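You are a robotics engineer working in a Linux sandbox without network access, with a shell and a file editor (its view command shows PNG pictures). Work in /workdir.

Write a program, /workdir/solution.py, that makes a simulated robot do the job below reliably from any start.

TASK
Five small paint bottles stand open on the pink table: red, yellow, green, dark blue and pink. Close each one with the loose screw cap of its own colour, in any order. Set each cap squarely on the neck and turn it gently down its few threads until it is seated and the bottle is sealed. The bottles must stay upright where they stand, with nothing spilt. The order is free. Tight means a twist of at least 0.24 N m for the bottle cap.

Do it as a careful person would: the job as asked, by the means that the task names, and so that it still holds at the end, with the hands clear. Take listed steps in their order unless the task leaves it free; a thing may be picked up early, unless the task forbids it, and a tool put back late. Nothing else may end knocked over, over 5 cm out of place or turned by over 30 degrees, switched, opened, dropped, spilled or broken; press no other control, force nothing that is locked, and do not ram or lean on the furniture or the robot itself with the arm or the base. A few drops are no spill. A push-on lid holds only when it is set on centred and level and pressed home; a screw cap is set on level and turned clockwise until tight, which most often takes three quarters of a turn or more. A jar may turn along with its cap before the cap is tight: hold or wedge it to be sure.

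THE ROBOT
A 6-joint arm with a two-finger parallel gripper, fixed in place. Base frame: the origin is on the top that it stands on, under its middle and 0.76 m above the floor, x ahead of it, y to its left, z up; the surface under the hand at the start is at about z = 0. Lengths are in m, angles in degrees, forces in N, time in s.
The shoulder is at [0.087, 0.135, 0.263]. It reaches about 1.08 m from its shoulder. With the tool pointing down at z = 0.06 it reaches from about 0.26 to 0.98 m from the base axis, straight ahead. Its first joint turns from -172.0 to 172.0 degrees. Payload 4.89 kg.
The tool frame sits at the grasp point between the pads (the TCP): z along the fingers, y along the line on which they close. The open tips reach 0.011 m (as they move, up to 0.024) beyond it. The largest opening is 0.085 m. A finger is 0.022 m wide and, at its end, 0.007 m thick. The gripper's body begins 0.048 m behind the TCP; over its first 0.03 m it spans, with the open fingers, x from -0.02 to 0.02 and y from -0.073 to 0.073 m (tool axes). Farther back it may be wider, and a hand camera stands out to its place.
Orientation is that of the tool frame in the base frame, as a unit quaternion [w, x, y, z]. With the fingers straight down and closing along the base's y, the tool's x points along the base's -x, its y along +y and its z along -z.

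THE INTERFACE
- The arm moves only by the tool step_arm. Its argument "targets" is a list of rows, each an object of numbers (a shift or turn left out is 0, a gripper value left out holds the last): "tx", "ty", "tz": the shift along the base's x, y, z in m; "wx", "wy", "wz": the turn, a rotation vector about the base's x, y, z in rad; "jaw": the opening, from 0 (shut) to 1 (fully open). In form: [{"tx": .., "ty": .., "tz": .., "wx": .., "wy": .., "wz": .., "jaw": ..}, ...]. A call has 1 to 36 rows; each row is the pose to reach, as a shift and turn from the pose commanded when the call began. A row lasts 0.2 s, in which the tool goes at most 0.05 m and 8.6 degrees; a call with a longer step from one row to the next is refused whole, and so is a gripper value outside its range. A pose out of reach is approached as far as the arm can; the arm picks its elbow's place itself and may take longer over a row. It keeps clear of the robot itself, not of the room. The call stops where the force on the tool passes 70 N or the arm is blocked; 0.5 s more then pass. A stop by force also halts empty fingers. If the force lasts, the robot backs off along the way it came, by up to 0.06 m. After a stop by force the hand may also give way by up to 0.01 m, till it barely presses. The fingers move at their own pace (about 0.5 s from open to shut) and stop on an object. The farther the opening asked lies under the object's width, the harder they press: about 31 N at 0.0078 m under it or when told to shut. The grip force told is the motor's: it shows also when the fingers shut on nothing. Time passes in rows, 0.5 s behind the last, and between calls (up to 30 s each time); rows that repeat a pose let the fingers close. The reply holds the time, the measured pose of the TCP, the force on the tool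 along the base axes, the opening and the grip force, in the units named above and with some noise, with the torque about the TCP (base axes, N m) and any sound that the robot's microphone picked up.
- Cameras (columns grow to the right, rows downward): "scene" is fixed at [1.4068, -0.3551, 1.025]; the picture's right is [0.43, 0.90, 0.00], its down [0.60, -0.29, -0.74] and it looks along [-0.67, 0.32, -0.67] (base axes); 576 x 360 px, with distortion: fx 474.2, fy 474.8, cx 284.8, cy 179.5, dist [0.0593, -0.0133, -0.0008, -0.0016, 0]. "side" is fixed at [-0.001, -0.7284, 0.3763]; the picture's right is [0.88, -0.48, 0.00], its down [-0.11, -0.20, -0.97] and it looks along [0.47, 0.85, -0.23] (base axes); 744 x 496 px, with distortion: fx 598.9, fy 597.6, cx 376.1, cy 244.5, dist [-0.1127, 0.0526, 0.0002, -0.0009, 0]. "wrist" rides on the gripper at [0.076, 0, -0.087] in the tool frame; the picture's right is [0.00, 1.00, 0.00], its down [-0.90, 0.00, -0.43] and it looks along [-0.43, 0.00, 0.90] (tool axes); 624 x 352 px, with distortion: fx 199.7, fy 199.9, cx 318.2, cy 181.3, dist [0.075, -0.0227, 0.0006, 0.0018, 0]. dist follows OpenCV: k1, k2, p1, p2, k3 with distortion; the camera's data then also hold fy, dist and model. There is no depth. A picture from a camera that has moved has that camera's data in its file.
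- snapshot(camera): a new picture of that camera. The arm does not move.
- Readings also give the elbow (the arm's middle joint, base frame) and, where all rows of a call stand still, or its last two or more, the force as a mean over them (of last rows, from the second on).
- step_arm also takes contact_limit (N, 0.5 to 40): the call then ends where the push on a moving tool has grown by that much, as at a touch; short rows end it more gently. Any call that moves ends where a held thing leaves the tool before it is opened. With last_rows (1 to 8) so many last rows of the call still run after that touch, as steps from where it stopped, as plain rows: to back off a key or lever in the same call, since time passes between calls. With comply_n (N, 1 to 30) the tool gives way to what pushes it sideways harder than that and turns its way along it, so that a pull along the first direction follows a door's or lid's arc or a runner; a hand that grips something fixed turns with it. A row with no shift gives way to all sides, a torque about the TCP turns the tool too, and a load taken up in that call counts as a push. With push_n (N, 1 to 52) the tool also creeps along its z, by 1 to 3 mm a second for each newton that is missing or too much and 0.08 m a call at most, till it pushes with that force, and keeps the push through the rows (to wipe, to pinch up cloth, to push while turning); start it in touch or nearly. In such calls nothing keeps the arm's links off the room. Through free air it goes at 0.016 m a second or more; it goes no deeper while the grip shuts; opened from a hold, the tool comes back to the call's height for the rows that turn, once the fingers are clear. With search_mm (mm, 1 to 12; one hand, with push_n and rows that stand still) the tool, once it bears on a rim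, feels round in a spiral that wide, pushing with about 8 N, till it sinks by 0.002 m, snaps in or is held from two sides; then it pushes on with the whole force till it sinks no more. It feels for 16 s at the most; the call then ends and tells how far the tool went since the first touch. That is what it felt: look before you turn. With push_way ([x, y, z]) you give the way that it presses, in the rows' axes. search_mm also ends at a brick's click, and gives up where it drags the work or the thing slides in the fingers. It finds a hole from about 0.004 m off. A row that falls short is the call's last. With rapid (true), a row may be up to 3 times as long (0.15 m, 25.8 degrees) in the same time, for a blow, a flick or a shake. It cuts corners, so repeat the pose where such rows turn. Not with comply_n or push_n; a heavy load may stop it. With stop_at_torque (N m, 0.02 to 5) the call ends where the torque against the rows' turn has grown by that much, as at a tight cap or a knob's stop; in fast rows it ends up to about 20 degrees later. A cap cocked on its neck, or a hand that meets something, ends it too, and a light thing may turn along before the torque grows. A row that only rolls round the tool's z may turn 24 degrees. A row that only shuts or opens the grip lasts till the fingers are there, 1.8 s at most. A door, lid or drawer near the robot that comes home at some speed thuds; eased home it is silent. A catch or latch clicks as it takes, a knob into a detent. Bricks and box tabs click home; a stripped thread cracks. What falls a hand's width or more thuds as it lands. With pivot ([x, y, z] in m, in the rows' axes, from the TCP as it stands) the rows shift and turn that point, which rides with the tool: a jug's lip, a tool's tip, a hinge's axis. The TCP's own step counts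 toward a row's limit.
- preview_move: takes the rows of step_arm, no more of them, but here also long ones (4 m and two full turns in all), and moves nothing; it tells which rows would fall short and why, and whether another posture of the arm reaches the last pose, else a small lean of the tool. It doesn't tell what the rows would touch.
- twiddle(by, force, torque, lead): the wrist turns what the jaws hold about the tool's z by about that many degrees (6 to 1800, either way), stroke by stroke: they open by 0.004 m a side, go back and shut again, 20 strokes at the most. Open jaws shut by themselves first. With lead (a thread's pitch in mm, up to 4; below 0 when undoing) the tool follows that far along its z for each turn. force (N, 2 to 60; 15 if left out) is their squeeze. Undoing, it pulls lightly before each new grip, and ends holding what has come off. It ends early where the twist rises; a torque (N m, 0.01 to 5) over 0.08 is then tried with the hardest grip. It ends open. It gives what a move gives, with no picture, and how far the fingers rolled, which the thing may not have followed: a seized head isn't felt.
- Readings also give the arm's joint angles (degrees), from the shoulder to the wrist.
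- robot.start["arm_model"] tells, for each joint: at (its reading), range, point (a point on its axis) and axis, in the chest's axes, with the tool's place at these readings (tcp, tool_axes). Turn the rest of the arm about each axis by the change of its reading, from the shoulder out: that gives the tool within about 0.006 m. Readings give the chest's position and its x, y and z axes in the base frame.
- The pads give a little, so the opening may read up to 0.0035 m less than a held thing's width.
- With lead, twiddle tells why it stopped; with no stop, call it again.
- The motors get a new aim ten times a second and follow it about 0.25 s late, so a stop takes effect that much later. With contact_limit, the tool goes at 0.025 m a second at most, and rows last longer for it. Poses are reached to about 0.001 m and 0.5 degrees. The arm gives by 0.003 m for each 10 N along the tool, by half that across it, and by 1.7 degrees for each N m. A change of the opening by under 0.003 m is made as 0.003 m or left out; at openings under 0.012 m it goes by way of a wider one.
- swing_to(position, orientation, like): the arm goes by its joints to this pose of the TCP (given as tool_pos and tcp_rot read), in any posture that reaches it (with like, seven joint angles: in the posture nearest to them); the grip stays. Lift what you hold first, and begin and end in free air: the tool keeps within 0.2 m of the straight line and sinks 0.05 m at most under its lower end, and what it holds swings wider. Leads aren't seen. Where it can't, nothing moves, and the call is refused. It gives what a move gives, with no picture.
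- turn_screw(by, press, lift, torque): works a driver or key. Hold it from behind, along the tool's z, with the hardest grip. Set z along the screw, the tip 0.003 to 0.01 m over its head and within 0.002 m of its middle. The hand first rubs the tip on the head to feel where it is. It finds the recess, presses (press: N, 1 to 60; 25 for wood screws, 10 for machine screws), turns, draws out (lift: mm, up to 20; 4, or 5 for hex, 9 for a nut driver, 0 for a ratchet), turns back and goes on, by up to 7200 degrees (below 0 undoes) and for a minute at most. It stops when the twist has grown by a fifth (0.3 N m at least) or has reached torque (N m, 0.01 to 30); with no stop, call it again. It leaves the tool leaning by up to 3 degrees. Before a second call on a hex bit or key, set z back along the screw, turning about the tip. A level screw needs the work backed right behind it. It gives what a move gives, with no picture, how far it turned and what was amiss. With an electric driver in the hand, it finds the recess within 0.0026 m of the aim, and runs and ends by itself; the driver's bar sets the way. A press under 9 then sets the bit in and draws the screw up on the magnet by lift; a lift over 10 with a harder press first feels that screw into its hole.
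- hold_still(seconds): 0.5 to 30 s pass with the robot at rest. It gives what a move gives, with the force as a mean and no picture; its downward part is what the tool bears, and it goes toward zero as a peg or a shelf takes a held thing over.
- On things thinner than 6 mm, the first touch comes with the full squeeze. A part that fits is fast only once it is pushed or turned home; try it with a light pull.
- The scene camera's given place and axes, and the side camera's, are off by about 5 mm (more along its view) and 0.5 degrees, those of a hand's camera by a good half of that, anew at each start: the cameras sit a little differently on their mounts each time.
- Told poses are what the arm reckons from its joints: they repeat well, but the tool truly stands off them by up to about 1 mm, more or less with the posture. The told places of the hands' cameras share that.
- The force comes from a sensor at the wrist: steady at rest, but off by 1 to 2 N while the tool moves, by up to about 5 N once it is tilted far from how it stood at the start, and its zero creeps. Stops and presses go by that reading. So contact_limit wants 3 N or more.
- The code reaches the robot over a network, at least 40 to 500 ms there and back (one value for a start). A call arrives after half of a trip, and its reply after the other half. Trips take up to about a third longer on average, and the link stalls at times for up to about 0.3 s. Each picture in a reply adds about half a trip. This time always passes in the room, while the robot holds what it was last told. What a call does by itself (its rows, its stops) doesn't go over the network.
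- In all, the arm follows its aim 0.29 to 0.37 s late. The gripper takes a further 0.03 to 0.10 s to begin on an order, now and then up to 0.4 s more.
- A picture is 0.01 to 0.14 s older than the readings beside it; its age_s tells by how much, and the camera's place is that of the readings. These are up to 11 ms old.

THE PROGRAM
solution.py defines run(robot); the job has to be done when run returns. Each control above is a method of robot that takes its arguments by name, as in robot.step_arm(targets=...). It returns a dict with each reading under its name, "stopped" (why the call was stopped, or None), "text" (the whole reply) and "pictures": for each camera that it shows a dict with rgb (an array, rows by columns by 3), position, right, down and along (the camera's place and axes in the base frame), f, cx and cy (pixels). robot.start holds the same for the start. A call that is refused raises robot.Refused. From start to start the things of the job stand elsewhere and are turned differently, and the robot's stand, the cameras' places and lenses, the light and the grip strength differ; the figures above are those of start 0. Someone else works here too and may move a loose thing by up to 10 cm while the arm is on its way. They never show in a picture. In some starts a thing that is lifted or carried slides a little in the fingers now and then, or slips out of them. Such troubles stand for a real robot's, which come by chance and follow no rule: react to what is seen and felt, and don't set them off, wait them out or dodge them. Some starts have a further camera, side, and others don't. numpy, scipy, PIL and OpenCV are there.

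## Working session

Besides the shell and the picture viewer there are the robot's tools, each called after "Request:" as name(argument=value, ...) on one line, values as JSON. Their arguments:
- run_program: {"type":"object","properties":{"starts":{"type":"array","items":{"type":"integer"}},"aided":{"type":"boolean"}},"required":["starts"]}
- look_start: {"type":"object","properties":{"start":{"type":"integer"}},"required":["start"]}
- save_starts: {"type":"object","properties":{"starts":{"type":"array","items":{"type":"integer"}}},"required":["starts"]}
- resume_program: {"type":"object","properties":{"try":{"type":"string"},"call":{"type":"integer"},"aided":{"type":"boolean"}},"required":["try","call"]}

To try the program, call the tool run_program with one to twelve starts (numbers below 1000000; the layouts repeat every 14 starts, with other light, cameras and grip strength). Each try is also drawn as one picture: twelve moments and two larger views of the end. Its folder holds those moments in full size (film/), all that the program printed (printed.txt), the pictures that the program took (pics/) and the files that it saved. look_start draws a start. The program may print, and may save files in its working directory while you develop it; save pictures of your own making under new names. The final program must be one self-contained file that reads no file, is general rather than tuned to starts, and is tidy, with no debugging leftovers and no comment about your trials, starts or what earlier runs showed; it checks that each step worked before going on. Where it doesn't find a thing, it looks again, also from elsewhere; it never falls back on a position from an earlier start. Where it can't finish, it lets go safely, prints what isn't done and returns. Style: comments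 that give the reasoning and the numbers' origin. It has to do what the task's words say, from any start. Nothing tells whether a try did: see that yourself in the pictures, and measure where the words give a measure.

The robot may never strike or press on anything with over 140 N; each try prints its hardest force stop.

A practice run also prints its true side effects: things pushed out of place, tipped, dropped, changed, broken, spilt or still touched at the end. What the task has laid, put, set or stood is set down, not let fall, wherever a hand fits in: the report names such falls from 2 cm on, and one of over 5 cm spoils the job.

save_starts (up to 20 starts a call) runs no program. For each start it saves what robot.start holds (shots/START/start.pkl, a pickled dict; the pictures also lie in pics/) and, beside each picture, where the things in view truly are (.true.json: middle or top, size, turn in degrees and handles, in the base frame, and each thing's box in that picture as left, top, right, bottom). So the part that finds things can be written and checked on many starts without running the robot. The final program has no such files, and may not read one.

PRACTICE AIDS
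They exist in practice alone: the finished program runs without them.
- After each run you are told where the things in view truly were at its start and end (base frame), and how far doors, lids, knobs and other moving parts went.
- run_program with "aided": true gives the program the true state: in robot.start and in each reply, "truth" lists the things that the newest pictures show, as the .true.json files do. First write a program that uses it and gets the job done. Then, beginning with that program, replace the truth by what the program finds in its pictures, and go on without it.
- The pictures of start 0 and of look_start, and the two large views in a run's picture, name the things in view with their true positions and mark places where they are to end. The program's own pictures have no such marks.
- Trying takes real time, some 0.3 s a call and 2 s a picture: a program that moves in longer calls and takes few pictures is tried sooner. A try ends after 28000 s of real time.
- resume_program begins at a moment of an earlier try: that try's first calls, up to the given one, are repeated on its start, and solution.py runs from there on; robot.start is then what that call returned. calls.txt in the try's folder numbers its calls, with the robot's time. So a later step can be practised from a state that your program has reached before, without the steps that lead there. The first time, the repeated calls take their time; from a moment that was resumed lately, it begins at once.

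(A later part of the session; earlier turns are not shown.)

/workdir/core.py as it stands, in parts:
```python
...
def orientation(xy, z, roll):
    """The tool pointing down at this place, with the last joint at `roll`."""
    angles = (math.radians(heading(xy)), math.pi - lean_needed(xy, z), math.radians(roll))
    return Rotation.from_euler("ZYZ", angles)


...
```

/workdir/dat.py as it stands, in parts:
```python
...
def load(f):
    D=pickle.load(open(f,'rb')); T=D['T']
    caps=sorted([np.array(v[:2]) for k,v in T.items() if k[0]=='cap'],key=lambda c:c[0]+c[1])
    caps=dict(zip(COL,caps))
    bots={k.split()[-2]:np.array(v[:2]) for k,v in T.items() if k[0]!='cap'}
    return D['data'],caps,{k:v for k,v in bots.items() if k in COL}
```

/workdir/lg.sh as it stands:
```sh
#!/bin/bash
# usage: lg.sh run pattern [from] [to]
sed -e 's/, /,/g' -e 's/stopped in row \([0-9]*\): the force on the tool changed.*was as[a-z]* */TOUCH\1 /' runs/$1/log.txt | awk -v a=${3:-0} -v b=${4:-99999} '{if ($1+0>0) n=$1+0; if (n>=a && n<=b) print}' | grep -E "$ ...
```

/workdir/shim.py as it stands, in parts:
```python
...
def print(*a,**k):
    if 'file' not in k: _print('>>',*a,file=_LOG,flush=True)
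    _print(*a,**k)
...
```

```bash
cd /workdir && W=215 ./lg.sh 018_start55 '.' 245 256 | grep -v SNAP; echo; grep -n -B8 "row 16" runs/018_start55/log.txt | cut -c1-170; echo; W=200 ./lg.sh 018_start57 'step|release' 262 273;  W=200 ./lg.sh 018_start62 'step|release' 278 283; W=200 ./lg.sh 018_start65 'step|release' 263 268;W=200 ./lg.sh 018_start65 'step|release' 317 323
```

```text
245 pick_cap/grip t 412.1 d[0.0 0.0 0.0] [0.6563,-0.1629,0.027] lean 0.5 -0.2 roll -160.0 F [0.12,-0.39,1.0] T [0.01,-0.01,-0.01] w 0.0275 34.5   | cap [0.657,-0.164,0.008] 45/1
246 pick_cap/rise t 414.0 d[0.0 0.0 143.0] [0.6561,-0.1627,0.1702] lean 0.5 -0.2 roll -160.0 F [0.4,-0.2,0.3] T [0.02,0.04,-0.02] w 0.0272 0.5   | cap [0.656,-0.163,0.145] 51/1
>> Setback at the yellow bottle: the cap slipped out.
247 measure/travel t 417.6 d[121.4 363.7 -10.2] [0.7777,0.2005,0.1597] lean -0.4 0.2 roll -159.7 F [0.4,-0.8,0.4] T [0.11,0.03,-0.01] w 0.0272 33.5   | cap [0.778,0.2,0.135] 87/0
   below bottle green [0.8494 0.1818] 0.55
249 pick_cap/measure/travel t 420.0 d[-79.1 -215.6 0.3] [0.6989,-0.015,0.1599] lean 0.2 -0.5 roll -160.1 F [1.0,0.1,0.8] T [-0.01,0.13,0.0] w 0.0272 33.6   | cap [0.699,-0.016,0.135] 69/1
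   below cap green [ 0.7618 -0.0566] 0.80
251 pick_cap/has_right_height/travel t 421.5 d[35.0 -21.0 0.1] [0.7334,-0.0363,0.16] lean -0.3 0.2 roll -160.1 F [0.1,-0.2,0.5] T [0.02,-0.01,0.01] w 0.0272 34.0   | cap [0.734,-0.037,0.135] 67/0
   aside 1.6 0.81
   height cap green [ 0.7631 -0.0571] 0.80 True
253 pick_cap/measure/travel t 422.9 d[-33.7 21.1 0.0] [0.6999,-0.0151,0.1604] lean 0.2 0.3 roll -160.1 F [0.9,-0.9,0.2] T [0.13,0.09,-0.01] w 0.0272 33.7   | cap [0.7,-0.015,0.136] 69/0
   below cap green [ 0.7617 -0.0566] 0.80
255 pick_cap/travel t 424.5 d[63.1 -42.0 -0.4] [0.7628,-0.057,0.1597] lean -0.2 -0.2 roll -160.1 F [-0.1,0.0,0.9] T [-0.01,-0.02,-0.01] w 0.0503 0.0   | cap [0.764,-0.057,0.008] 45/0 heard: thud
256 pick_cap/descend t 432.5 d[0.0 0.0 -112.7] [0.7635,-0.0571,0.0471] lean -0.2 -0.2 roll -160.1 F [0.4,-1.0,1.0] T [0.14,0.04,-0.01] w 0.0503 0.0   | cap [0.764,-0.057,0.008] 45/0

490-   below bottle yellow [ 0.5355 -0.1057] 0.47
491-422 pick_cap/measure/travel t 712.2 d[-5.3 422.0 0.0] [0.4775, 0.3702, 0.1595] lean -0.2 0.2 roll -160.2 F [0.3, -0.2, 0.3] T [0.02, -0.01, -0.01] w 0.0 27.9  
492-423 pick_cap/measure SNAP 77
493-   below cap green [0.5546 0.3788] 0.31
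494-424 pick_cap/has_right_height/travel t 713.8 d[42.5 6.1 0.5] [0.5199, 0.3756, 0.1597] lean 0.2 -0.1 roll -160.0 F [-0.1, 0.2, 0.2] T [-0.03, -0.05, -0.02] w 0.0 27.9 
495-425 pick_cap/has_right_height SNAP 78
496-   aside 4.1 0.37
497-   height cap green [0.5559 0.3793] 0.31 True
498:>> Setback at the yellow bottle: row 16 steps farther than a row can; nothing moved.

262 tighten/step t 598.1 d[-0.8 0.6 -4.0] [0.4918,-0.0907,0.1377] lean 0.2 0.1 roll -160.2 F [-1.24,-0.12,10.29] T [-0.1,-0.04,0.02] w 0.0 31.4   | bot [0.492,-0.091,0.055] -127/0 | cap [0.492,-0.091,
263 tighten/step t 600.6 d[-0.8 0.3 -4.0] [0.4918,-0.0906,0.1375] lean 0.3 -0.1 roll -160.2 F [-2.23,-0.46,20.38] T [-0.1,0.03,0.01] w 0.0 30.7   | bot [0.492,-0.091,0.055] -127/0 | cap [0.492,-0.09,0
264 tighten/step t 603.0 d[-1.0 0.2 -4.0] [0.4919,-0.0904,0.1372] lean 0.5 0.0 roll -160.3 F [-2.06,2.28,28.45] T [0.13,0.07,-0.01] w 0.0 30.7   | bot [0.492,-0.091,0.055] -127/0 | cap [0.492,-0.091,0
265 tighten/step t 605.4 d[-1.0 0.6 -4.0] [0.4918,-0.0903,0.1372] lean 0.7 -0.1 roll -160.3 F [-0.58,0.18,37.81] T [-0.02,0.06,0.0] w 0.0 31.2   | bot [0.492,-0.091,0.055] -127/0 | cap [0.492,-0.091,0
266 tighten/step t 607.9 d[-0.7 0.2 -4.0] [0.492,-0.0904,0.137] lean 0.4 -0.0 roll -160.2 F [-2.86,1.2,48.62] T [-0.01,0.08,0.01] w 0.0 30.7   | bot [0.492,-0.091,0.055] -127/0 | cap [0.492,-0.091,0.1
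267 tighten/step t 610.2 d[-1.0 0.3 -2.8] [0.4919,-0.0904,0.137] lean 0.6 -0.0 roll -160.3 F [-0.54,2.17,55.68] T [0.08,0.05,-0.01] w 0.0 31.0   | bot [0.492,-0.091,0.055] -127/0 | cap [0.492,-0.091,0
268 tighten/step t 611.9 d[-0.0 0.2 -0.7] [0.4919,-0.0905,0.1369] lean 0.4 0.1 roll -156.6 F [0.2,0.3,58.5] T [0.05,-0.08,0.05] w 0.0 30.9   | bot [0.492,-0.091,0.055] -127/0 | cap [0.492,-0.091,0.106
269 tighten/step t 613.6 d[0.3 -0.2 0.1] [0.492,-0.0906,0.1368] lean 0.2 0.1 roll -152.4 F [-1.6,2.2,58.3] T [0.04,-0.1,0.04] w 0.0 31.3   | bot [0.492,-0.091,0.055] -127/0 | cap [0.492,-0.091,0.106] 
270 tighten/step t 615.2 d[-0.1 0.2 0.1] [0.4921,-0.0907,0.1368] lean 0.1 0.2 roll -148.4 F [2.4,0.0,54.8] T [-0.09,-0.03,0.04] w 0.0 30.7   | bot [0.492,-0.091,0.055] -127/0 | cap [0.492,-0.091,0.106
271 tighten/step t 617.0 d[0.3 0.0 -1.0] [0.492,-0.0909,0.1367] lean 0.3 0.2 roll -144.3 F [-1.4,0.6,61.6] T [0.04,-0.11,0.01] w 0.0 31.4   | bot [0.492,-0.091,0.055] -127/0 | cap [0.492,-0.091,0.106]
272 tighten/step t 618.2 d[0.1 0.0 1.1] [0.492,-0.0909,0.1374] lean 0.3 0.2 roll -144.4 F [-0.7,0.8,4.8] T [-0.04,-0.01,0.0] w 0.0 31.1 stopped in row 1: the force on the tool passed its limit at 77 N
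273 tighten/release t 621.1 d[-0.0 -0.0 -0.0] [0.4921,-0.0909,0.1375] lean 0.3 0.2 roll -144.4 F [-0.79,0.62,3.69] T [-0.06,-0.03,0.01] w 0.0 31.0   | bot [0.492,-0.091,0.055] -127/0 | cap [0.492,-0.0
278 tighten/step t 486.6 d[-0.5 0.4 -4.0] [0.3855,-0.1463,0.1378] lean -0.1 -0.4 roll -160.0 F [0.1,0.47,11.08] T [-0.04,-0.03,0.03] w 0.0 27.8   | bot [0.385,-0.145,0.055] -138/0 | cap [0.385,-0.145,
279 tighten/step t 488.5 d[-0.4 0.5 -4.0] [0.3855,-0.1463,0.1376] lean -0.0 -0.3 roll -160.0 F [-1.3,2.01,19.78] T [0.0,0.02,0.02] w 0.0 26.7   | bot [0.385,-0.145,0.055] -138/0 | cap [0.385,-0.145,0.
280 tighten/step t 490.4 d[-0.6 0.8 -4.0] [0.3858,-0.1462,0.1373] lean -0.1 -0.5 roll -159.9 F [-2.9,0.38,30.43] T [0.04,0.09,0.02] w 0.0 26.4   | bot [0.385,-0.145,0.055] -138/0 | cap [0.385,-0.145,0
281 tighten/step t 492.4 d[-1.1 0.4 -4.0] [0.3857,-0.1463,0.1372] lean 0.2 -0.4 roll -159.8 F [1.58,1.0,40.5] T [0.1,-0.01,0.02] w 0.0 27.0   | bot [0.385,-0.145,0.055] -138/0 | cap [0.385,-0.145,0.10
282 tighten/step t 494.3 d[-0.2 0.6 -4.0] [0.3862,-0.1467,0.1378] lean -0.1 -0.2 roll -159.7 F [-2.28,0.34,52.44] T [-0.06,-0.07,0.02] w 0.0 27.3 stopped in row 6: the force on the tool passed its lim
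283 tighten/release t 496.8 d[-0.0 -0.0 -0.0] [0.3861,-0.1466,0.1378] lean -0.1 -0.2 roll -159.7 F [0.52,-0.2,3.97] T [-0.09,0.01,0.01] w 0.0 26.7   | bot [0.385,-0.145,0.055] -138/0 | cap [0.385,-0.1
263 tighten/step t 524.3 d[-0.4 1.0 -4.0] [0.2677,-0.3584,0.1373] lean 0.2 -0.0 roll -160.1 F [-0.33,-0.05,10.71] T [0.09,-0.08,0.01] w 0.0 27.9   | bot [0.267,-0.36,0.055] -124/0 | cap [0.267,-0.36,0
264 tighten/step t 526.5 d[-0.3 0.9 -4.0] [0.2676,-0.3583,0.1371] lean 0.2 -0.3 roll -160.2 F [1.7,-0.26,20.97] T [0.08,-0.15,0.0] w 0.0 27.5   | bot [0.267,-0.36,0.055] -124/0 | cap [0.267,-0.36,0.10
265 tighten/step t 528.6 d[0.2 0.8 -4.0] [0.2674,-0.3584,0.1369] lean 0.3 -0.0 roll -160.3 F [1.15,-0.49,29.01] T [0.07,-0.1,0.0] w 0.0 27.9   | bot [0.267,-0.36,0.055] -124/0 | cap [0.267,-0.36,0.106
266 tighten/step t 530.8 d[0.2 0.8 -4.0] [0.2676,-0.3584,0.1368] lean 0.1 -0.2 roll -160.1 F [-2.68,-0.49,39.58] T [0.11,-0.02,0.01] w 0.0 27.2   | bot [0.267,-0.36,0.055] -124/0 | cap [0.267,-0.36,0.
267 tighten/step t 533.3 d[-0.6 0.8 -4.0] [0.2676,-0.3587,0.1374] lean 0.1 0.1 roll -160.2 F [0.06,2.71,50.33] T [0.13,0.01,0.0] w 0.0 27.8 stopped in row 6: the force on the tool passed its limit at 
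268 tighten/release t 536.1 d[-0.0 -0.0 -0.0] [0.2676,-0.3588,0.1374] lean 0.1 0.1 roll -160.2 F [-0.26,-0.05,3.5] T [0.12,-0.02,0.0] w 0.0 27.8   | bot [0.267,-0.36,0.055] -124/0 | cap [0.267,-0.36,0
317 tighten/step t 636.9 d[-0.9 0.4 -4.0] [0.4635,-0.1495,0.1371] lean 0.2 0.1 roll -160.3 F [0.16,1.05,10.7] T [0.11,-0.03,-0.04] w 0.0 28.1   | bot [0.464,-0.151,0.055] 178/0 | cap [0.464,-0.151,0.1
318 tighten/step t 639.1 d[-0.6 0.6 -4.0] [0.4636,-0.1493,0.1369] lean 0.3 -0.0 roll -160.2 F [-2.19,0.71,21.18] T [0.1,0.01,-0.03] w 0.0 27.2   | bot [0.464,-0.151,0.055] 178/0 | cap [0.464,-0.151,0.
319 tighten/step t 641.3 d[-1.1 0.5 -4.0] [0.4633,-0.1496,0.1368] lean 0.5 -0.1 roll -160.2 F [-1.04,-0.46,28.6] T [0.12,0.0,-0.01] w 0.0 27.7   | bot [0.464,-0.151,0.055] 178/0 | cap [0.464,-0.151,0.
320 tighten/step t 643.5 d[-0.7 0.4 -4.0] [0.4634,-0.1497,0.1366] lean 0.2 0.1 roll -160.2 F [0.03,1.01,38.69] T [0.09,-0.06,-0.03] w 0.0 27.8   | bot [0.464,-0.151,0.055] 178/0 | cap [0.464,-0.151,0.
321 tighten/step t 645.6 d[-0.6 0.8 -4.0] [0.4633,-0.1496,0.1366] lean 0.4 0.0 roll -160.2 F [-0.01,0.28,49.02] T [0.12,-0.01,-0.01] w 0.0 28.0   | bot [0.464,-0.151,0.055] 178/0 | cap [0.464,-0.151,0
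322 tighten/step t 647.8 d[-0.3 0.3 -2.5] [0.4636,-0.1499,0.1372] lean 0.2 0.1 roll -160.3 F [-1.31,1.53,56.79] T [-0.02,-0.06,0.0] w 0.0 27.9 stopped in row 6: the force on the tool passed its limit 
323 tighten/release t 650.6 d[-0.0 -0.0 -0.0] [0.4637,-0.15,0.1373] lean 0.4 0.2 roll -160.3 F [-0.95,0.61,3.86] T [-0.02,-0.04,0.0] w 0.0 27.7   | bot [0.464,-0.151,0.055] 178/0 | cap [0.464,-0.151,0
```

```bash
cd /workdir && cat > /tmp/s9.py <<'E'
import re,glob,sys,numpy as np
sys.path.insert(0,'/workdir')
from core import *
np.set_printoptions(precision=1,suppress=True,linewidth=200,sign='+')
PL=[]
for f in sorted(glob.glob('/workdir/runs/%s*/log.txt'%sys.argv[1])):
    print(f.split('/')[-2],end=' '); taps=[]; rel0=None; out=[]; rels=[]; py=None
    for l in open(f):
        m=re.match(r'(\d+) (\S*) t (\S+) d\[(.*?)\] (\[.*?\]).*roll (\S+) F (\[.*?\]) T (\[.*?\]) w (\S+) (\S+)(.*)',l)
        if not m: continue
        w=m[2]; p=np.array(eval(m[5]))
        b=re.findall(r'bot (\[.*?\]) (-?\d+)/(\d+)',l); c=re.findall(r'cap (\[.*?\]) (-?\d+)/(\d+)',l)
        if w=='set_on/descend': taps.append(p)
        elif taps and not w.startswith('set_on'):
            A=orientation(taps[-1][:2],0.14,-160).as_matrix()[:2,:2]
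            centred=taps[0][:2]+A@[0.005,0]
            out.append('%s x%d'%(1e3*A.T@(taps[-1][:2]-centred),(len(taps)+1)//2-1)); taps=[]
        if b and c:
            rel=int(b[0][1])-int(c[0][1]); key=tuple(np.round(np.array(eval(b[0][0])[:2])/0.04))
            if w=='run_down' and float(m[6])<-150: rel0=rel
            if w=='tighten/release' and rel0 is not None: rels.append((rel-rel0)%360); rel0=None
            if w=='tighten/step':
                y=int(b[0][1])
                if py is not None and float(m[6])>-158: PL.append(((py-y+180)%360-180,eval(m[8])[2],eval(m[7])[2]))
                py=y
            else: py=None
    print(*out,'| thread',rels)
PL=np.array(PL)
for k in range(0,6):
    a=PL[PL[:,0]==k]
    if len(a): print('bottle turns',k,len(a),'T %.3f sd %.3f F %.1f'%(a[:,1].mean(),a[:,1].std(),a[:,2].mean()))
E
python3 /tmp/s9.py 018
```

```text
018_start55 [-0.6 +0.2] x6 [-0.5 -0.4] x2 [+0.8 -0.9] x6 [-0.1 -0.5] x6 [-0.6 -0.4] x1 | thread [260, 270, 270, 270, 270]
018_start56 [+1.7 +1.4] x18 [+0.8 +1.6] x13 [-1.4 +2.7] x19 [+0.3 +1.6] x11 [-0.1 +1. ] x7 | thread [258, 270, 270, 269, 270]
018_start57 [-0.5 +1.6] x2 [-0.5 +0.7] x2 [-0.3 +1.4] x2 [-0.3 +0.8] x2 [-0.8 +0.4] x1 | thread [260, 270, 243, 270, 269]
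018_start58 [-1.4 -0.1] x5 [-0.3 -0.4] x1 [-1.1 +0.6] x1 [+0.1 +0.9] x4 [-0.6 +0.2] x1 | thread [260, 271, 270, 270, 269]
018_start59 [+0.3 -0.2] x1 [-1.  +0.3] x2 [-0.5 +0.6] x4 [-0.9 -0.2] x1 [-1.1 +0.7] x1 | thread [259, 270, 271, 270, 270]
018_start60 [-0.3 -1.8] x7 [+0.2 +0.2] x2 [-1. -0.] x1 [-0.5 -0.3] x2 [-1.  -0.7] x1 | thread [259, 269, 271, 270, 270]
018_start61 [-0.8 +1.1] x1 [+0.8 +0. ] x9 [+0.2 -0.9] x2 [+0.9 +0.2] x2 [-1.1 -0.4] x1 | thread [259, 270, 270, 270, 270]
018_start62 [+0.1 +0.1] x3 [+0.5 +0.3] x4 [-1.2 +0.1] x1 [-0.2 +0. ] x2 [-0.1 +0.2] x1 | thread [258, 270, 209, 269, 269]
018_start63 [+1.4 +2.6] x15 [-0.8 +1.2] x6 [-1.7 +1.9] x7 [-0.2 +0.8] x2 [-1.1 +0.9] x1 | thread [260, 270, 270, 271, 270]
018_start64 [+1.6 +0.8] x10 [-1.8 +0.6] x3 [+0.8 +0.1] x4 [-0.6 -0. ] x2 [+0.5 +1.2] x1 | thread [260, 270, 270, 270, 270]
018_start65 [+1.3 +1.4] x35 [-0.1 +0.2] x1 [+0.3 +0.4] x2 [-0.9 +1. ] x1 [+0.6 +0.9] x6 [+2.5 -0.8] x31 | thread [225, 226, 270, 271, 261]
018_start66 [+0.5 +0.5] x10 [-1.3 +0.4] x1 [+0.8 -0.1] x4 [-0.2 +1. ] x3 [-0.5 +0.2] x1 | thread [258, 270, 270, 270, 270]
bottle turns 0 574 T 0.112 sd 0.085 F 57.1
bottle turns 1 165 T 0.215 sd 0.084 F 57.1
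bottle turns 2 39 T 0.304 sd 0.038 F 57.1
bottle turns 3 32 T 0.322 sd 0.036 F 57.7
bottle turns 4 35 T 0.317 sd 0.032 F 57.5
bottle turns 5 1 T 0.290 sd 0.000 F 55.9
```

```bash
cd /workdir && cat > /tmp/s10.py <<'E'
import re,glob,sys,numpy as np,collections
R=collections.defaultdict(list)
for f in sorted(glob.glob('/workdir/runs/%s*/log.txt'%sys.argv[1])):
    rel0=None; cur=[]
    for l in open(f):
        if l.startswith('>>'):
            if 'tight' in l and rel0 is not None: R[l.split()[2]]+=cur
            cur=[]; rel0=None
        m=re.match(r'(\d+) (\S*) t (\S+) d\[(.*?)\] (\[.*?\]).*roll (\S+) F (\[.*?\]) T (\[.*?\]) w (\S+) (\S+)(.*)',l)
        if not m: continue
        b=re.findall(r'bot (\[.*?\]) (-?\d+)/(\d+)',l); c=re.findall(r'cap (\[.*?\]) (-?\d+)/(\d+)',l)
        if b and c:
            rel=int(b[0][1])-int(c[0][1])
            if m[2]=='run_down' and float(m[6])<-150: rel0=rel
            if m[2]=='tighten/step' and rel0 is not None and float(m[6])>-158: cur.append(((rel-rel0)%360,eval(m[8])[2]))
for k,v in R.items():
    v=np.array(v); print(k,' '.join('%d:%.2f'%(a+2,v[(v[:,0]>=a)&(v[:,0]<a+4),1].mean()) for a in range(216,274,4) if ((v[:,0]>=a)&(v[:,0]<a+4)).any()))
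E
python3 /tmp/s10.py 018; python3 - <<'E'
import pickle
P=pickle.load(open('/workdir/runs/018_start60/pics.pkl','rb'))
seen=set()
for p in P[::-1]:
    for t in p['truth']:
        if 'bottle' in t['name'] and (t['name'],round(t['centre'][0],1)) not in seen and len(seen)<5: seen.add((t['name'],round(t['centre'][0],1))); print({k:v for k,v in t.items() if 'corners' not in k})
E
```

```text
dark 222:0.06 226:0.05 230:0.04 234:0.05 238:0.05 242:0.06 246:0.12 250:0.19 254:0.25 258:0.30 262:0.32
red 218:0.07 222:0.03 226:0.04 230:0.04 234:0.04 238:0.05 242:0.05 246:0.08 250:0.12 254:0.16 258:0.20 262:0.23 266:0.26 270:0.30
green 218:0.07 222:0.05 226:0.04 230:0.04 234:0.04 238:0.04 242:0.05 246:0.07 250:0.12 254:0.16 258:0.20 262:0.23 266:0.26 270:0.30
pink 218:0.04 222:0.03 226:0.04 230:0.04 234:0.04 238:0.04 242:0.04 246:0.08 250:0.13 254:0.17 258:0.20 262:0.25 266:0.28 270:0.30
yellow 218:0.03 222:0.04 226:0.03 230:0.04 234:0.04 238:0.03 242:0.05 246:0.08 250:0.12 254:0.15 258:0.18 262:0.22 266:0.25 270:0.30
{'name': 'bottle of green watercolour', 'centre': [0.548, -0.219, 0.055], 'size': [0.042, 0.042, 0.11], 'yaw': 72.0, 'tilt': 0, 'foot_top_z': [0.0, 0.11]}
{'name': 'bottle of red watercolour', 'centre': [0.349, -0.141, 0.055], 'size': [0.042, 0.042, 0.11], 'yaw': 64.0, 'tilt': 0, 'foot_top_z': [0.0, 0.11]}
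{'name': 'bottle of yellow watercolour', 'centre': [0.527, -0.082, 0.055], 'size': [0.042, 0.042, 0.11], 'yaw': -26.0, 'tilt': 0, 'foot_top_z': [0.0, 0.11]}
{'name': 'bottle of dark blue watercolour', 'centre': [0.133, -0.456, 0.055], 'size': [0.042, 0.042, 0.11], 'yaw': -42.0, 'tilt': 0, 'foot_top_z': [0.0, 0.11]}
{'name': 'bottle of pink watercolour', 'centre': [0.638, 0.085, 0.055], 'size': [0.042, 0.042, 0.11], 'yaw': -117.0, 'tilt': 0, 'foot_top_z': [0.0, 0.11]}
```

```bash
cd /workdir && wc -l core.py shim.py && cat core.py | sed -n 1,420p
```

```text
  777 core.py
   50 shim.py
  827 total
"""Close five open paint bottles, each with the screw cap of its own colour.

The wrist camera finds caps and bottles by their circular edges. Each cap is picked up, set on its
neck and run down with the fingers round it. A light bottle would spin long before the cap is
tight, so the last part of the turn is made with the shut fingertips pressing on the cap's top:
the table's friction then holds the bottle, and the wrist's torque sensor tells when it is tight.

Lengths are in m, forces in N, twists in N m and angles in degrees.
"""
import math
from contextlib import suppress
from dataclasses import dataclass

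import cv2
import numpy as np
from scipy import ndimage
from scipy.spatial.transform import Rotation

# The arm, from robot.start["arm_model"].
AXIS = np.array([0.06, 0.0])    # where the first joint's axis stands
SIDE_OFFSET = 0.134             # of the tool from the plane in which the arm folds
SHOULDER_Z = 0.263
ARM_SPAN = 0.813                # upper arm and forearm, less 4 mm so that the elbow stays bent
WRIST_BACK, WRIST_UP = 0.100, 0.242     # from the TCP of an upright tool to the forearm's end
ROLL_LIMIT = 165                # the last joint ends at 175
FIRST_ROLL = -160               # a rising roll turns clockwise, so work begins at the low end
CAMERA_X = 0.076                # the wrist camera's place along the tool's x
FULL_OPENING = 0.085
TIP_REACH = 0.0236              # of the shut fingertips beyond the TCP

# The things' measures.
CAP_RADIUS, CAP_HEIGHT = 0.014, 0.016
BOTTLE_RADIUS, BOTTLE_HEIGHT = 0.021, 0.110
NECK_LENGTH = 0.0095            # how far a cap drops over the neck before it rests on the thread
SEATED_TOP_Z = 0.114            # of a seated cap's top
PITCH = 0.004

# Heights of the TCP.
SURVEY_Z = 0.28
TRAVEL_Z = 0.17                 # a held cap then clears a closed bottle by 29 mm
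LOOK_Z = 0.16
GRASP_Z = 0.027                 # the fingertips end 5 mm over the table

# The circular edges (radius, height) by which a thing is known from above: a cap's top; a bottle's
# shoulder and open mouth; the shoulder and the cap's top of a closed one.
CIRCLES = {
    "cap": ((0.0136, CAP_HEIGHT),),
    "bottle": ((0.0208, 0.075), (0.0102, BOTTLE_HEIGHT)),
    "closed bottle": ((0.0208, 0.075), (0.0136, SEATED_TOP_Z)),
}
# From afar and aslant, a bottle also shows its foot; and, unlike a cup, it has no wide circle at
# the height of its neck. The third number is the circle's weight.
OUTLINES = {
    "cap": ((0.0136, CAP_HEIGHT, 0.6),),
    "bottle": ((0.0208, 0.003, 1 / 3), (0.0208, 0.075, 1 / 3), (0.0102, BOTTLE_HEIGHT, 1 / 3),
               (0.0208, 0.103, -1 / 3)),
}
# Shares of red, green and blue in each paint; the caps and the liquids have the same.
PAINTS = {
    "dark blue": (0.03, 0.04, 0.93),
    "red": (0.66, 0.16, 0.18),
    "yellow": (0.41, 0.38, 0.21),
    "green": (0.01, 0.51, 0.48),
    "pink": (0.42, 0.29, 0.29),
}

TIGHT_TWIST = 0.24              # asked for by the task
PRESS_FORCE = 57                # the table holds about 0.006 N m per N; the arm stops at 70 N
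ROUNDS = 6                      # tries for each bottle
SURVEYS = 8                     # looks over the whole table


class Setback(Exception):
    """A step did not work out; the bottle is tried again from a new look."""


@dataclass
class Thing:
    kind: str
    colour: str
    xy: np.ndarray
    score: float


# ---------------------------------------------------------------------------------- geometry

def polar(radius, azimuth):
    a = math.radians(azimuth)
    return AXIS + radius * np.array([math.cos(a), math.sin(a)])


def to_polar(xy):
    x, y = np.asarray(xy)[:2] - AXIS
    return math.hypot(x, y), math.degrees(math.atan2(y, x))


def heading(xy):
    """The first joint's angle with the tool over xy."""
    radius, azimuth = to_polar(xy)
    return azimuth - math.degrees(math.asin(SIDE_OFFSET / max(radius, SIDE_OFFSET)))


def lean_needed(xy, z):
    """The outward lean (rad) that brings a far place within reach; 0 for all others."""
    out = math.sqrt(max(to_polar(xy)[0] ** 2 - SIDE_OFFSET ** 2, 0))
    reach = WRIST_BACK + math.sqrt(ARM_SPAN ** 2 - (z + WRIST_UP - SHOULDER_Z) ** 2)
    return max(0.0, out - reach) / math.hypot(WRIST_BACK, WRIST_UP)


def orientation(xy, z, roll):
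    """The tool pointing down at this place, with the last joint at `roll`."""
    angles = (math.radians(heading(xy)), math.pi - lean_needed(xy, z), math.radians(roll))
    return Rotation.from_euler("ZYZ", angles)


def stand_for_camera(xy, z, roll):
    """Where the TCP has to be for the camera to look straight down on xy."""
    stand = np.array(xy, float)
    for _ in range(8):
        stand = xy - orientation(stand, z, roll).apply([CAMERA_X, 0, 0])[:2]
    return stand


def distance(a, b):
    return float(np.linalg.norm(np.asarray(a)[:2] - np.asarray(b)[:2]))


def hand_clearance(xy, roll, bottles):
    """The least gap between the hand, gripping a cap on the table at xy, and any bottle."""
    def from_box(p, x_from, x_to, half_y):
        return math.hypot(max(x_from - p[0], p[0] - x_to, 0), max(abs(p[1]) - half_y, 0))

    to_tool = orientation(xy, GRASP_Z, roll).inv()
    gap = 0.04                  # more than this is no better
    for bottle in bottles:
        p = to_tool.apply([*(bottle - xy), 0])
        gap = min(gap,
                  from_box(p, -0.02, 0.02, 0.073) - BOTTLE_RADIUS,      # fingers and knuckles
                  from_box(p, 0.0, 0.10, 0.045) - CAP_RADIUS)           # camera, at neck height
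    return gap


# ------------------------------------------------------------------------------------ vision

def axis_around(centre, half, pitch):
    n = round(half / pitch)
    return centre + pitch * np.arange(-n, n + 1)


class View:
    """A wrist picture, which can be resampled onto any level plane."""

    def __init__(self, picture):
        self.picture = picture
        self.eye = np.array(picture["position"], float)
        self.axes = np.array([picture["right"], picture["down"], picture["along"]], float)
        self.rgb = np.asarray(picture["rgb"], np.float32)
        # The root evens out light and shade, the median the exposure.
        self.tone = np.sqrt(self.rgb)
        self.tone *= 2 / max(float(np.median(self.tone[:190])), 1.0)
        # The fingers, and a cap between them, fill a wedge from row 190 down.
        rows, columns = np.indices(self.rgb.shape[:2])
        hand = (rows > 190) & (np.abs(columns - picture["cx"]) < 95 + 1.5 * (rows - 190))
        self.clear = (~hand).astype(np.float32)

    def on_plane(self, image, xs, ys, z, border=cv2.BORDER_REPLICATE):
        points = np.dstack([*np.meshgrid(xs, ys), np.full((len(ys), len(xs)), z)])
        q = (points - self.eye) @ self.axes.T
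        x, y = (q[..., i] / np.maximum(q[..., 2], 1e-3) for i in (0, 1))
        k1, k2, p1, p2, k3 = self.picture["dist"]
        r2 = np.minimum(x * x + y * y, 3.2)     # the lens model holds only inside the picture
        gain = 1 + r2 * (k1 + r2 * (k2 + r2 * k3))
        u = self.picture["f"] * (x * gain + 2 * p1 * x * y + p2 * (r2 + 2 * x * x))
        v = self.picture["fy"] * (y * gain + 2 * p2 * x * y + p1 * (r2 + 2 * y * y))
        return cv2.remap(image, (u + self.picture["cx"]).astype(np.float32),
                         (v + self.picture["cy"]).astype(np.float32),
                         cv2.INTER_LINEAR, borderMode=border)

    def visible(self, xs, ys, z):
        return self.on_plane(self.clear, xs, ys, z, cv2.BORDER_CONSTANT)

    def colour_at(self, xy, z):
        """The paint that most pixels round xy are nearest to. The table and the clear plastic
        pass for pink too, so a vote for pink counts less."""
        xs, ys = (axis_around(c, 0.008, 0.001) for c in xy)
        pixels = self.on_plane(cv2.blur(self.rgb, (3, 3)), xs, ys, z).reshape(-1, 1, 3)
        shares = pixels / np.maximum(pixels.sum(axis=2, keepdims=True), 1)
        nearest = np.linalg.norm(shares - np.array(list(PAINTS.values())), axis=2).argmin(axis=1)
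        votes = dict(zip(PAINTS, np.bincount(nearest, minlength=len(PAINTS))))
        votes["pink"] /= 3
        return max(votes, key=votes.get)

    def shows_table_near(self, xy):
        """R B / G^2 is over 1.3 on the pink table, lit or shaded, and under 1.15 on the floor."""
        xs, ys = (axis_around(c, 0.07, 0.01) for c in xy)
        r, g, b = cv2.split(self.on_plane(cv2.blur(self.rgb, (7, 7)) + 8, xs, ys, 0.0))
        return np.mean((r * b > 1.25 * g * g) * self.visible(xs, ys, 0.0)) > 0.1

    def roundness(self, xs, ys, radius, z):
        """For each centre on the grid: how much of this circle lies along an edge (0 to 1)."""
        pitch = xs[1] - xs[0]
        width = max(0.0005, pitch / 2)
        image = cv2.GaussianBlur(self.on_plane(self.tone, xs, ys, z), (0, 0), 0.8 * width / pitch)
        gx, gy = (cv2.Sobel(image, -1, *d) / (8000 * pitch) for d in ((1, 0), (0, 1)))
        # Edge directions are taken as double angles, so light-to-dark counts like dark-to-light.
        # The table's grain makes steps of about 0.03 a mm; what is well above that counts fully.
        strength = np.sqrt((gx * gx + gy * gy).sum(axis=2))
        weight = 1 / ((strength + 1e-4) * (strength + 0.07))
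        x, y = np.meshgrid(*[axis_around(0.0, radius + 3 * width, pitch)] * 2)
        ring = np.exp(-0.5 * ((np.hypot(x, y) - radius) / width) ** 2)
        ring = ring / ring.sum() * np.exp(2j * np.arctan2(y, x))
        return (cv2.filter2D(weight * (gx * gx - gy * gy).sum(axis=2), -1, ring.real.copy())
                + cv2.filter2D(weight * 2 * (gx * gy).sum(axis=2), -1, ring.imag.copy()))

    def roundness_at(self, xy, radius, z):
        xs, ys = (axis_around(c, radius + 0.003, 0.0005) for c in xy)
        return float(self.roundness(xs, ys, radius, z)[len(ys) // 2, len(xs) // 2])

    def fit(self, circles, xy, reach):
        """The circles' best common centre within `reach` of xy, and the worst one's score."""
        pitch = 0.0005
        margin = round((BOTTLE_RADIUS + 0.003) / pitch)
        xs, ys = (axis_around(c, reach + margin * pitch, pitch) for c in xy)
        maps = np.array([self.roundness(xs, ys, *circle) for circle in circles])
        total = maps.sum(axis=0)
        inner = total[margin:-margin, margin:-margin]
        i, j = np.add(np.unravel_index(inner.argmax(), inner.shape), margin)

        def vertex(a, b, c):
            return pitch * np.clip(0.5 * (a - c) / min(a - 2 * b + c, -1e-9), -1, 1)

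        centre = np.array([xs[j] + vertex(*total[i, j - 1:j + 2]),
                           ys[i] + vertex(*total[i - 1:i + 2, j])])
        return centre, float(maps[:, i, j].min())

    def thing_below(self, kind):
        """What best passes for a cap, or for a bottle, within 25 mm from under the camera."""
        centre, score = self.fit(CIRCLES[kind], self.eye[:2], 0.025)
        if kind == "bottle":
            # The mouth's circle is as clear as the wider one on an open bottle; on a closed one
            # it is at most half as clear.
            top, top_score = self.fit(CIRCLES["closed bottle"], self.eye[:2], 0.025)
            if (self.roundness_at(centre, *CIRCLES["bottle"][-1])
                    < 0.65 * self.roundness_at(top, *CIRCLES["closed bottle"][-1])):
                kind, centre, score = "closed bottle", top, top_score
        return Thing(kind, self.colour_at(centre, CIRCLES[kind][-1][1]), centre, score)


def spot(views, kind):
    """What may be things of this kind, from overlapping views."""
    pitch, half = 0.0015, 170           # each view is used up to 0.25 m from under its eye
    top = CIRCLES[kind][-1][1]
    cells = np.round(np.array([view.eye[:2] for view in views]) / pitch).astype(int)
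    low, high = cells.min(axis=0) - half, cells.max(axis=0) + half + 1
    all_xs, all_ys = (pitch * np.arange(a, b) for a, b in zip(low, high))
    total, weights = np.zeros((2, len(all_ys), len(all_xs)), np.float32)
    best_weight, best_view = np.zeros_like(total), np.zeros(total.shape, int)
    for index, (view, cell) in enumerate(zip(views, cells - low)):
        columns, rows = (slice(c - half, c + half + 1) for c in cell)
        xs, ys = all_xs[columns], all_ys[rows]
        score = sum(share * view.roundness(xs, ys, r, z) for r, z, share in OUTLINES[kind])
        # Steep views count most, as they show whole circles; the dilation forgives the 3 mm by
        # which the camera may sit off its told place.
        slant = np.hypot(*np.meshgrid(xs - view.eye[0], ys - view.eye[1])) / (view.eye[2] - top)
        weight = (np.clip((1.0 - slant) / 0.7, 0, 1)
                  * cv2.erode(view.visible(xs, ys, top), np.ones((13, 13))))
        total[rows, columns] += weight * cv2.dilate(score, np.ones((5, 5)))
        weights[rows, columns] += weight
        best_view[rows, columns][weight > best_weight[rows, columns]] = index
        best_weight[rows, columns] = np.maximum(best_weight[rows, columns], weight)
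    score = cv2.GaussianBlur(total / (weights + 0.2), (0, 0), 1.5)
    things = []
    for i, j in np.argwhere((score == ndimage.maximum_filter(score, 27)) & (score > 0.16)):
        xy = np.array([all_xs[j], all_ys[i]])
        colour = views[best_view[i, j]].colour_at(xy, min(top, 0.1))
        things.append(Thing(kind, colour, xy, score[i, j]))
    return things


# --------------------------------------------------------------------------------------- arm

class Arm:
    """Moves of the tool, and the newest readings."""

    def __init__(self, robot):
        self.robot = robot
        self.state = robot.start

    @property
    def position(self):
        return np.array(self.state["tool_pos"], float)

    @property
    def rotation(self):
        w, x, y, z = self.state["tcp_rot"]
        return Rotation.from_quat([x, y, z, w])

    @property
    def level_axes(self):
        """Turns a shift along the tool's x and y into one along the base's."""
        return self.rotation.as_matrix()[:2, :2]

    @property
    def roll(self):
        return self.state["joint angles"][-1]

    @property
    def force(self):
        return np.array(self.state.get("mean force", self.state["contact_force"]), float)

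    @property
    def twist(self):
        return self.state["ft_torque"][2]

    @property
    def holds_cap(self):
        """The pads give, so a cap reads up to 3.5 mm narrower than it is."""
        return 0.0235 < self.state["gripper_width"] < 0.030 and self.state["finger_force"] > 10

    def send(self, moves, opening=None, **options):
        """Run rows of (shift, turn); tells why the call stopped, or None."""
        rows = [dict(zip(("tx", "ty", "tz", "wx", "wy", "wz"), map(float, (*shift, *turn))))
                for shift, turn in moves]
        if opening is not None:
            for row in rows:
                row["jaw"] = opening / FULL_OPENING
        self.state = self.robot.step_arm(targets=rows, **options)
        return self.state["stopped"]

    def nudge(self, shift=(0, 0, 0), turn=(0, 0, 0), rows=1, rest=0, **options):
        """An even move in `rows` rows, and `rest` more rows at its end."""
        parts = [min(1.0, (i + 1) / rows) for i in range(rows + rest)]
        return self.send([(np.multiply(shift, p), np.multiply(turn, p)) for p in parts], **options)

    def grip(self, opening):
        self.nudge(rest=3, opening=opening)

    def descend(self, z):
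        """Go straight down to z in short rows; True if something stops the tool on the way.

        The force reading jitters on the move, so a touch counts when it comes twice at one height.
        """
        touched_at = math.inf
        while (drop := self.position[2] - z) > 0.0005:
            rows = min(36, math.ceil(drop / 0.002))
            if not self.nudge((0, 0, -drop), rows=rows, contact_limit=4):
                break
            if touched_at - self.position[2] < 0.001:
                return True
            touched_at = self.position[2]
        return False

    def rise(self, z=TRAVEL_Z):
        lift = z - self.position[2]
        if lift > 0.012:
            self.nudge((0, 0, lift), rows=math.ceil(lift / 0.025))

    def travel(self, xy, z, roll, opening=None):
        """Swing round the first joint's axis, so that the way never cuts across the base."""
        begin = np.array([*to_polar(self.position), self.position[2], self.roll])
        change = np.array([*to_polar(xy), z, roll]) - begin
        length = np.linalg.norm(change[:3] * (1, math.radians(begin[0] + max(change[0], 0)), 1))
        turn = abs(heading(xy) - heading(self.position)) + abs(change[3])
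        count = max(2, math.ceil(length / 0.035), math.ceil(turn / 6.5))
        poses = []
        for i in [*range(1, count + 1), count]:
            radius, azimuth, height, angle = begin + change * i / count
            place = polar(radius, azimuth)
            poses.append((np.array([*place, height]), orientation(place, height, angle)))
        origin = (self.position, self.rotation)
        for first in range(0, len(poses), 24):      # 24 rows turn less than half a turn
            part = poses[first:first + 24]
            moves = [(p - origin[0], (r * origin[1].inv()).as_rotvec()) for p, r in part]
            stopped = self.send(moves, opening)
            if stopped:
                raise Setback(f"a move was cut short ({stopped})")
            origin = part[-1]

    def settle(self, xy, z, roll):
        """Travel, then work off what is left of the error: the arm arrives within about 1 mm."""
        self.travel(xy, z, roll)
        for _ in range(2):
            if distance(xy, self.position) > 0.0006:
                self.nudge(np.array([*xy, z]) - self.position, rest=1)
        if distance(xy, self.position) > 0.002:
            raise Setback("the place is out of reach")

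    def look(self):
        return View(self.robot.snapshot(camera="wrist")["pictures"]["wrist"])


# ----------------------------------------------------------------------------------- finding

class Finder:
    """Keeps track of where things probably are, and measures them from straight above."""

    def __init__(self, arm):
        self.arm = arm
        self.hints = {"cap": [], "bottle": []}      # what the surveys took for such things
        self.known = {"cap": {}, "bottle": {}}      # by colour: what was checked from close by
        self.capped = set()                         # colours whose cap was brought to its bottle
        self.camera_error = {}                      # by kind: how far off it appears, in tool axes
        self.surveys = 0

    def find(self, kind, colour, roll=FIRST_ROLL):
        """The thing, measured afresh; or None.

        If it is not where it was last seen, look round there, and then over the whole table.
        """
        known = self.known[kind]
        if colour in known:
            thing = self.measure(kind, known[colour].xy, roll)
            if thing and thing.colour == colour:
                known[colour] = thing
            else:
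                self.survey(around=known.pop(colour).xy)
        self.check_hints(kind, colour)
        if colour not in known and self.surveys < SURVEYS:
            self.survey()
            self.check_hints(kind, colour)
```

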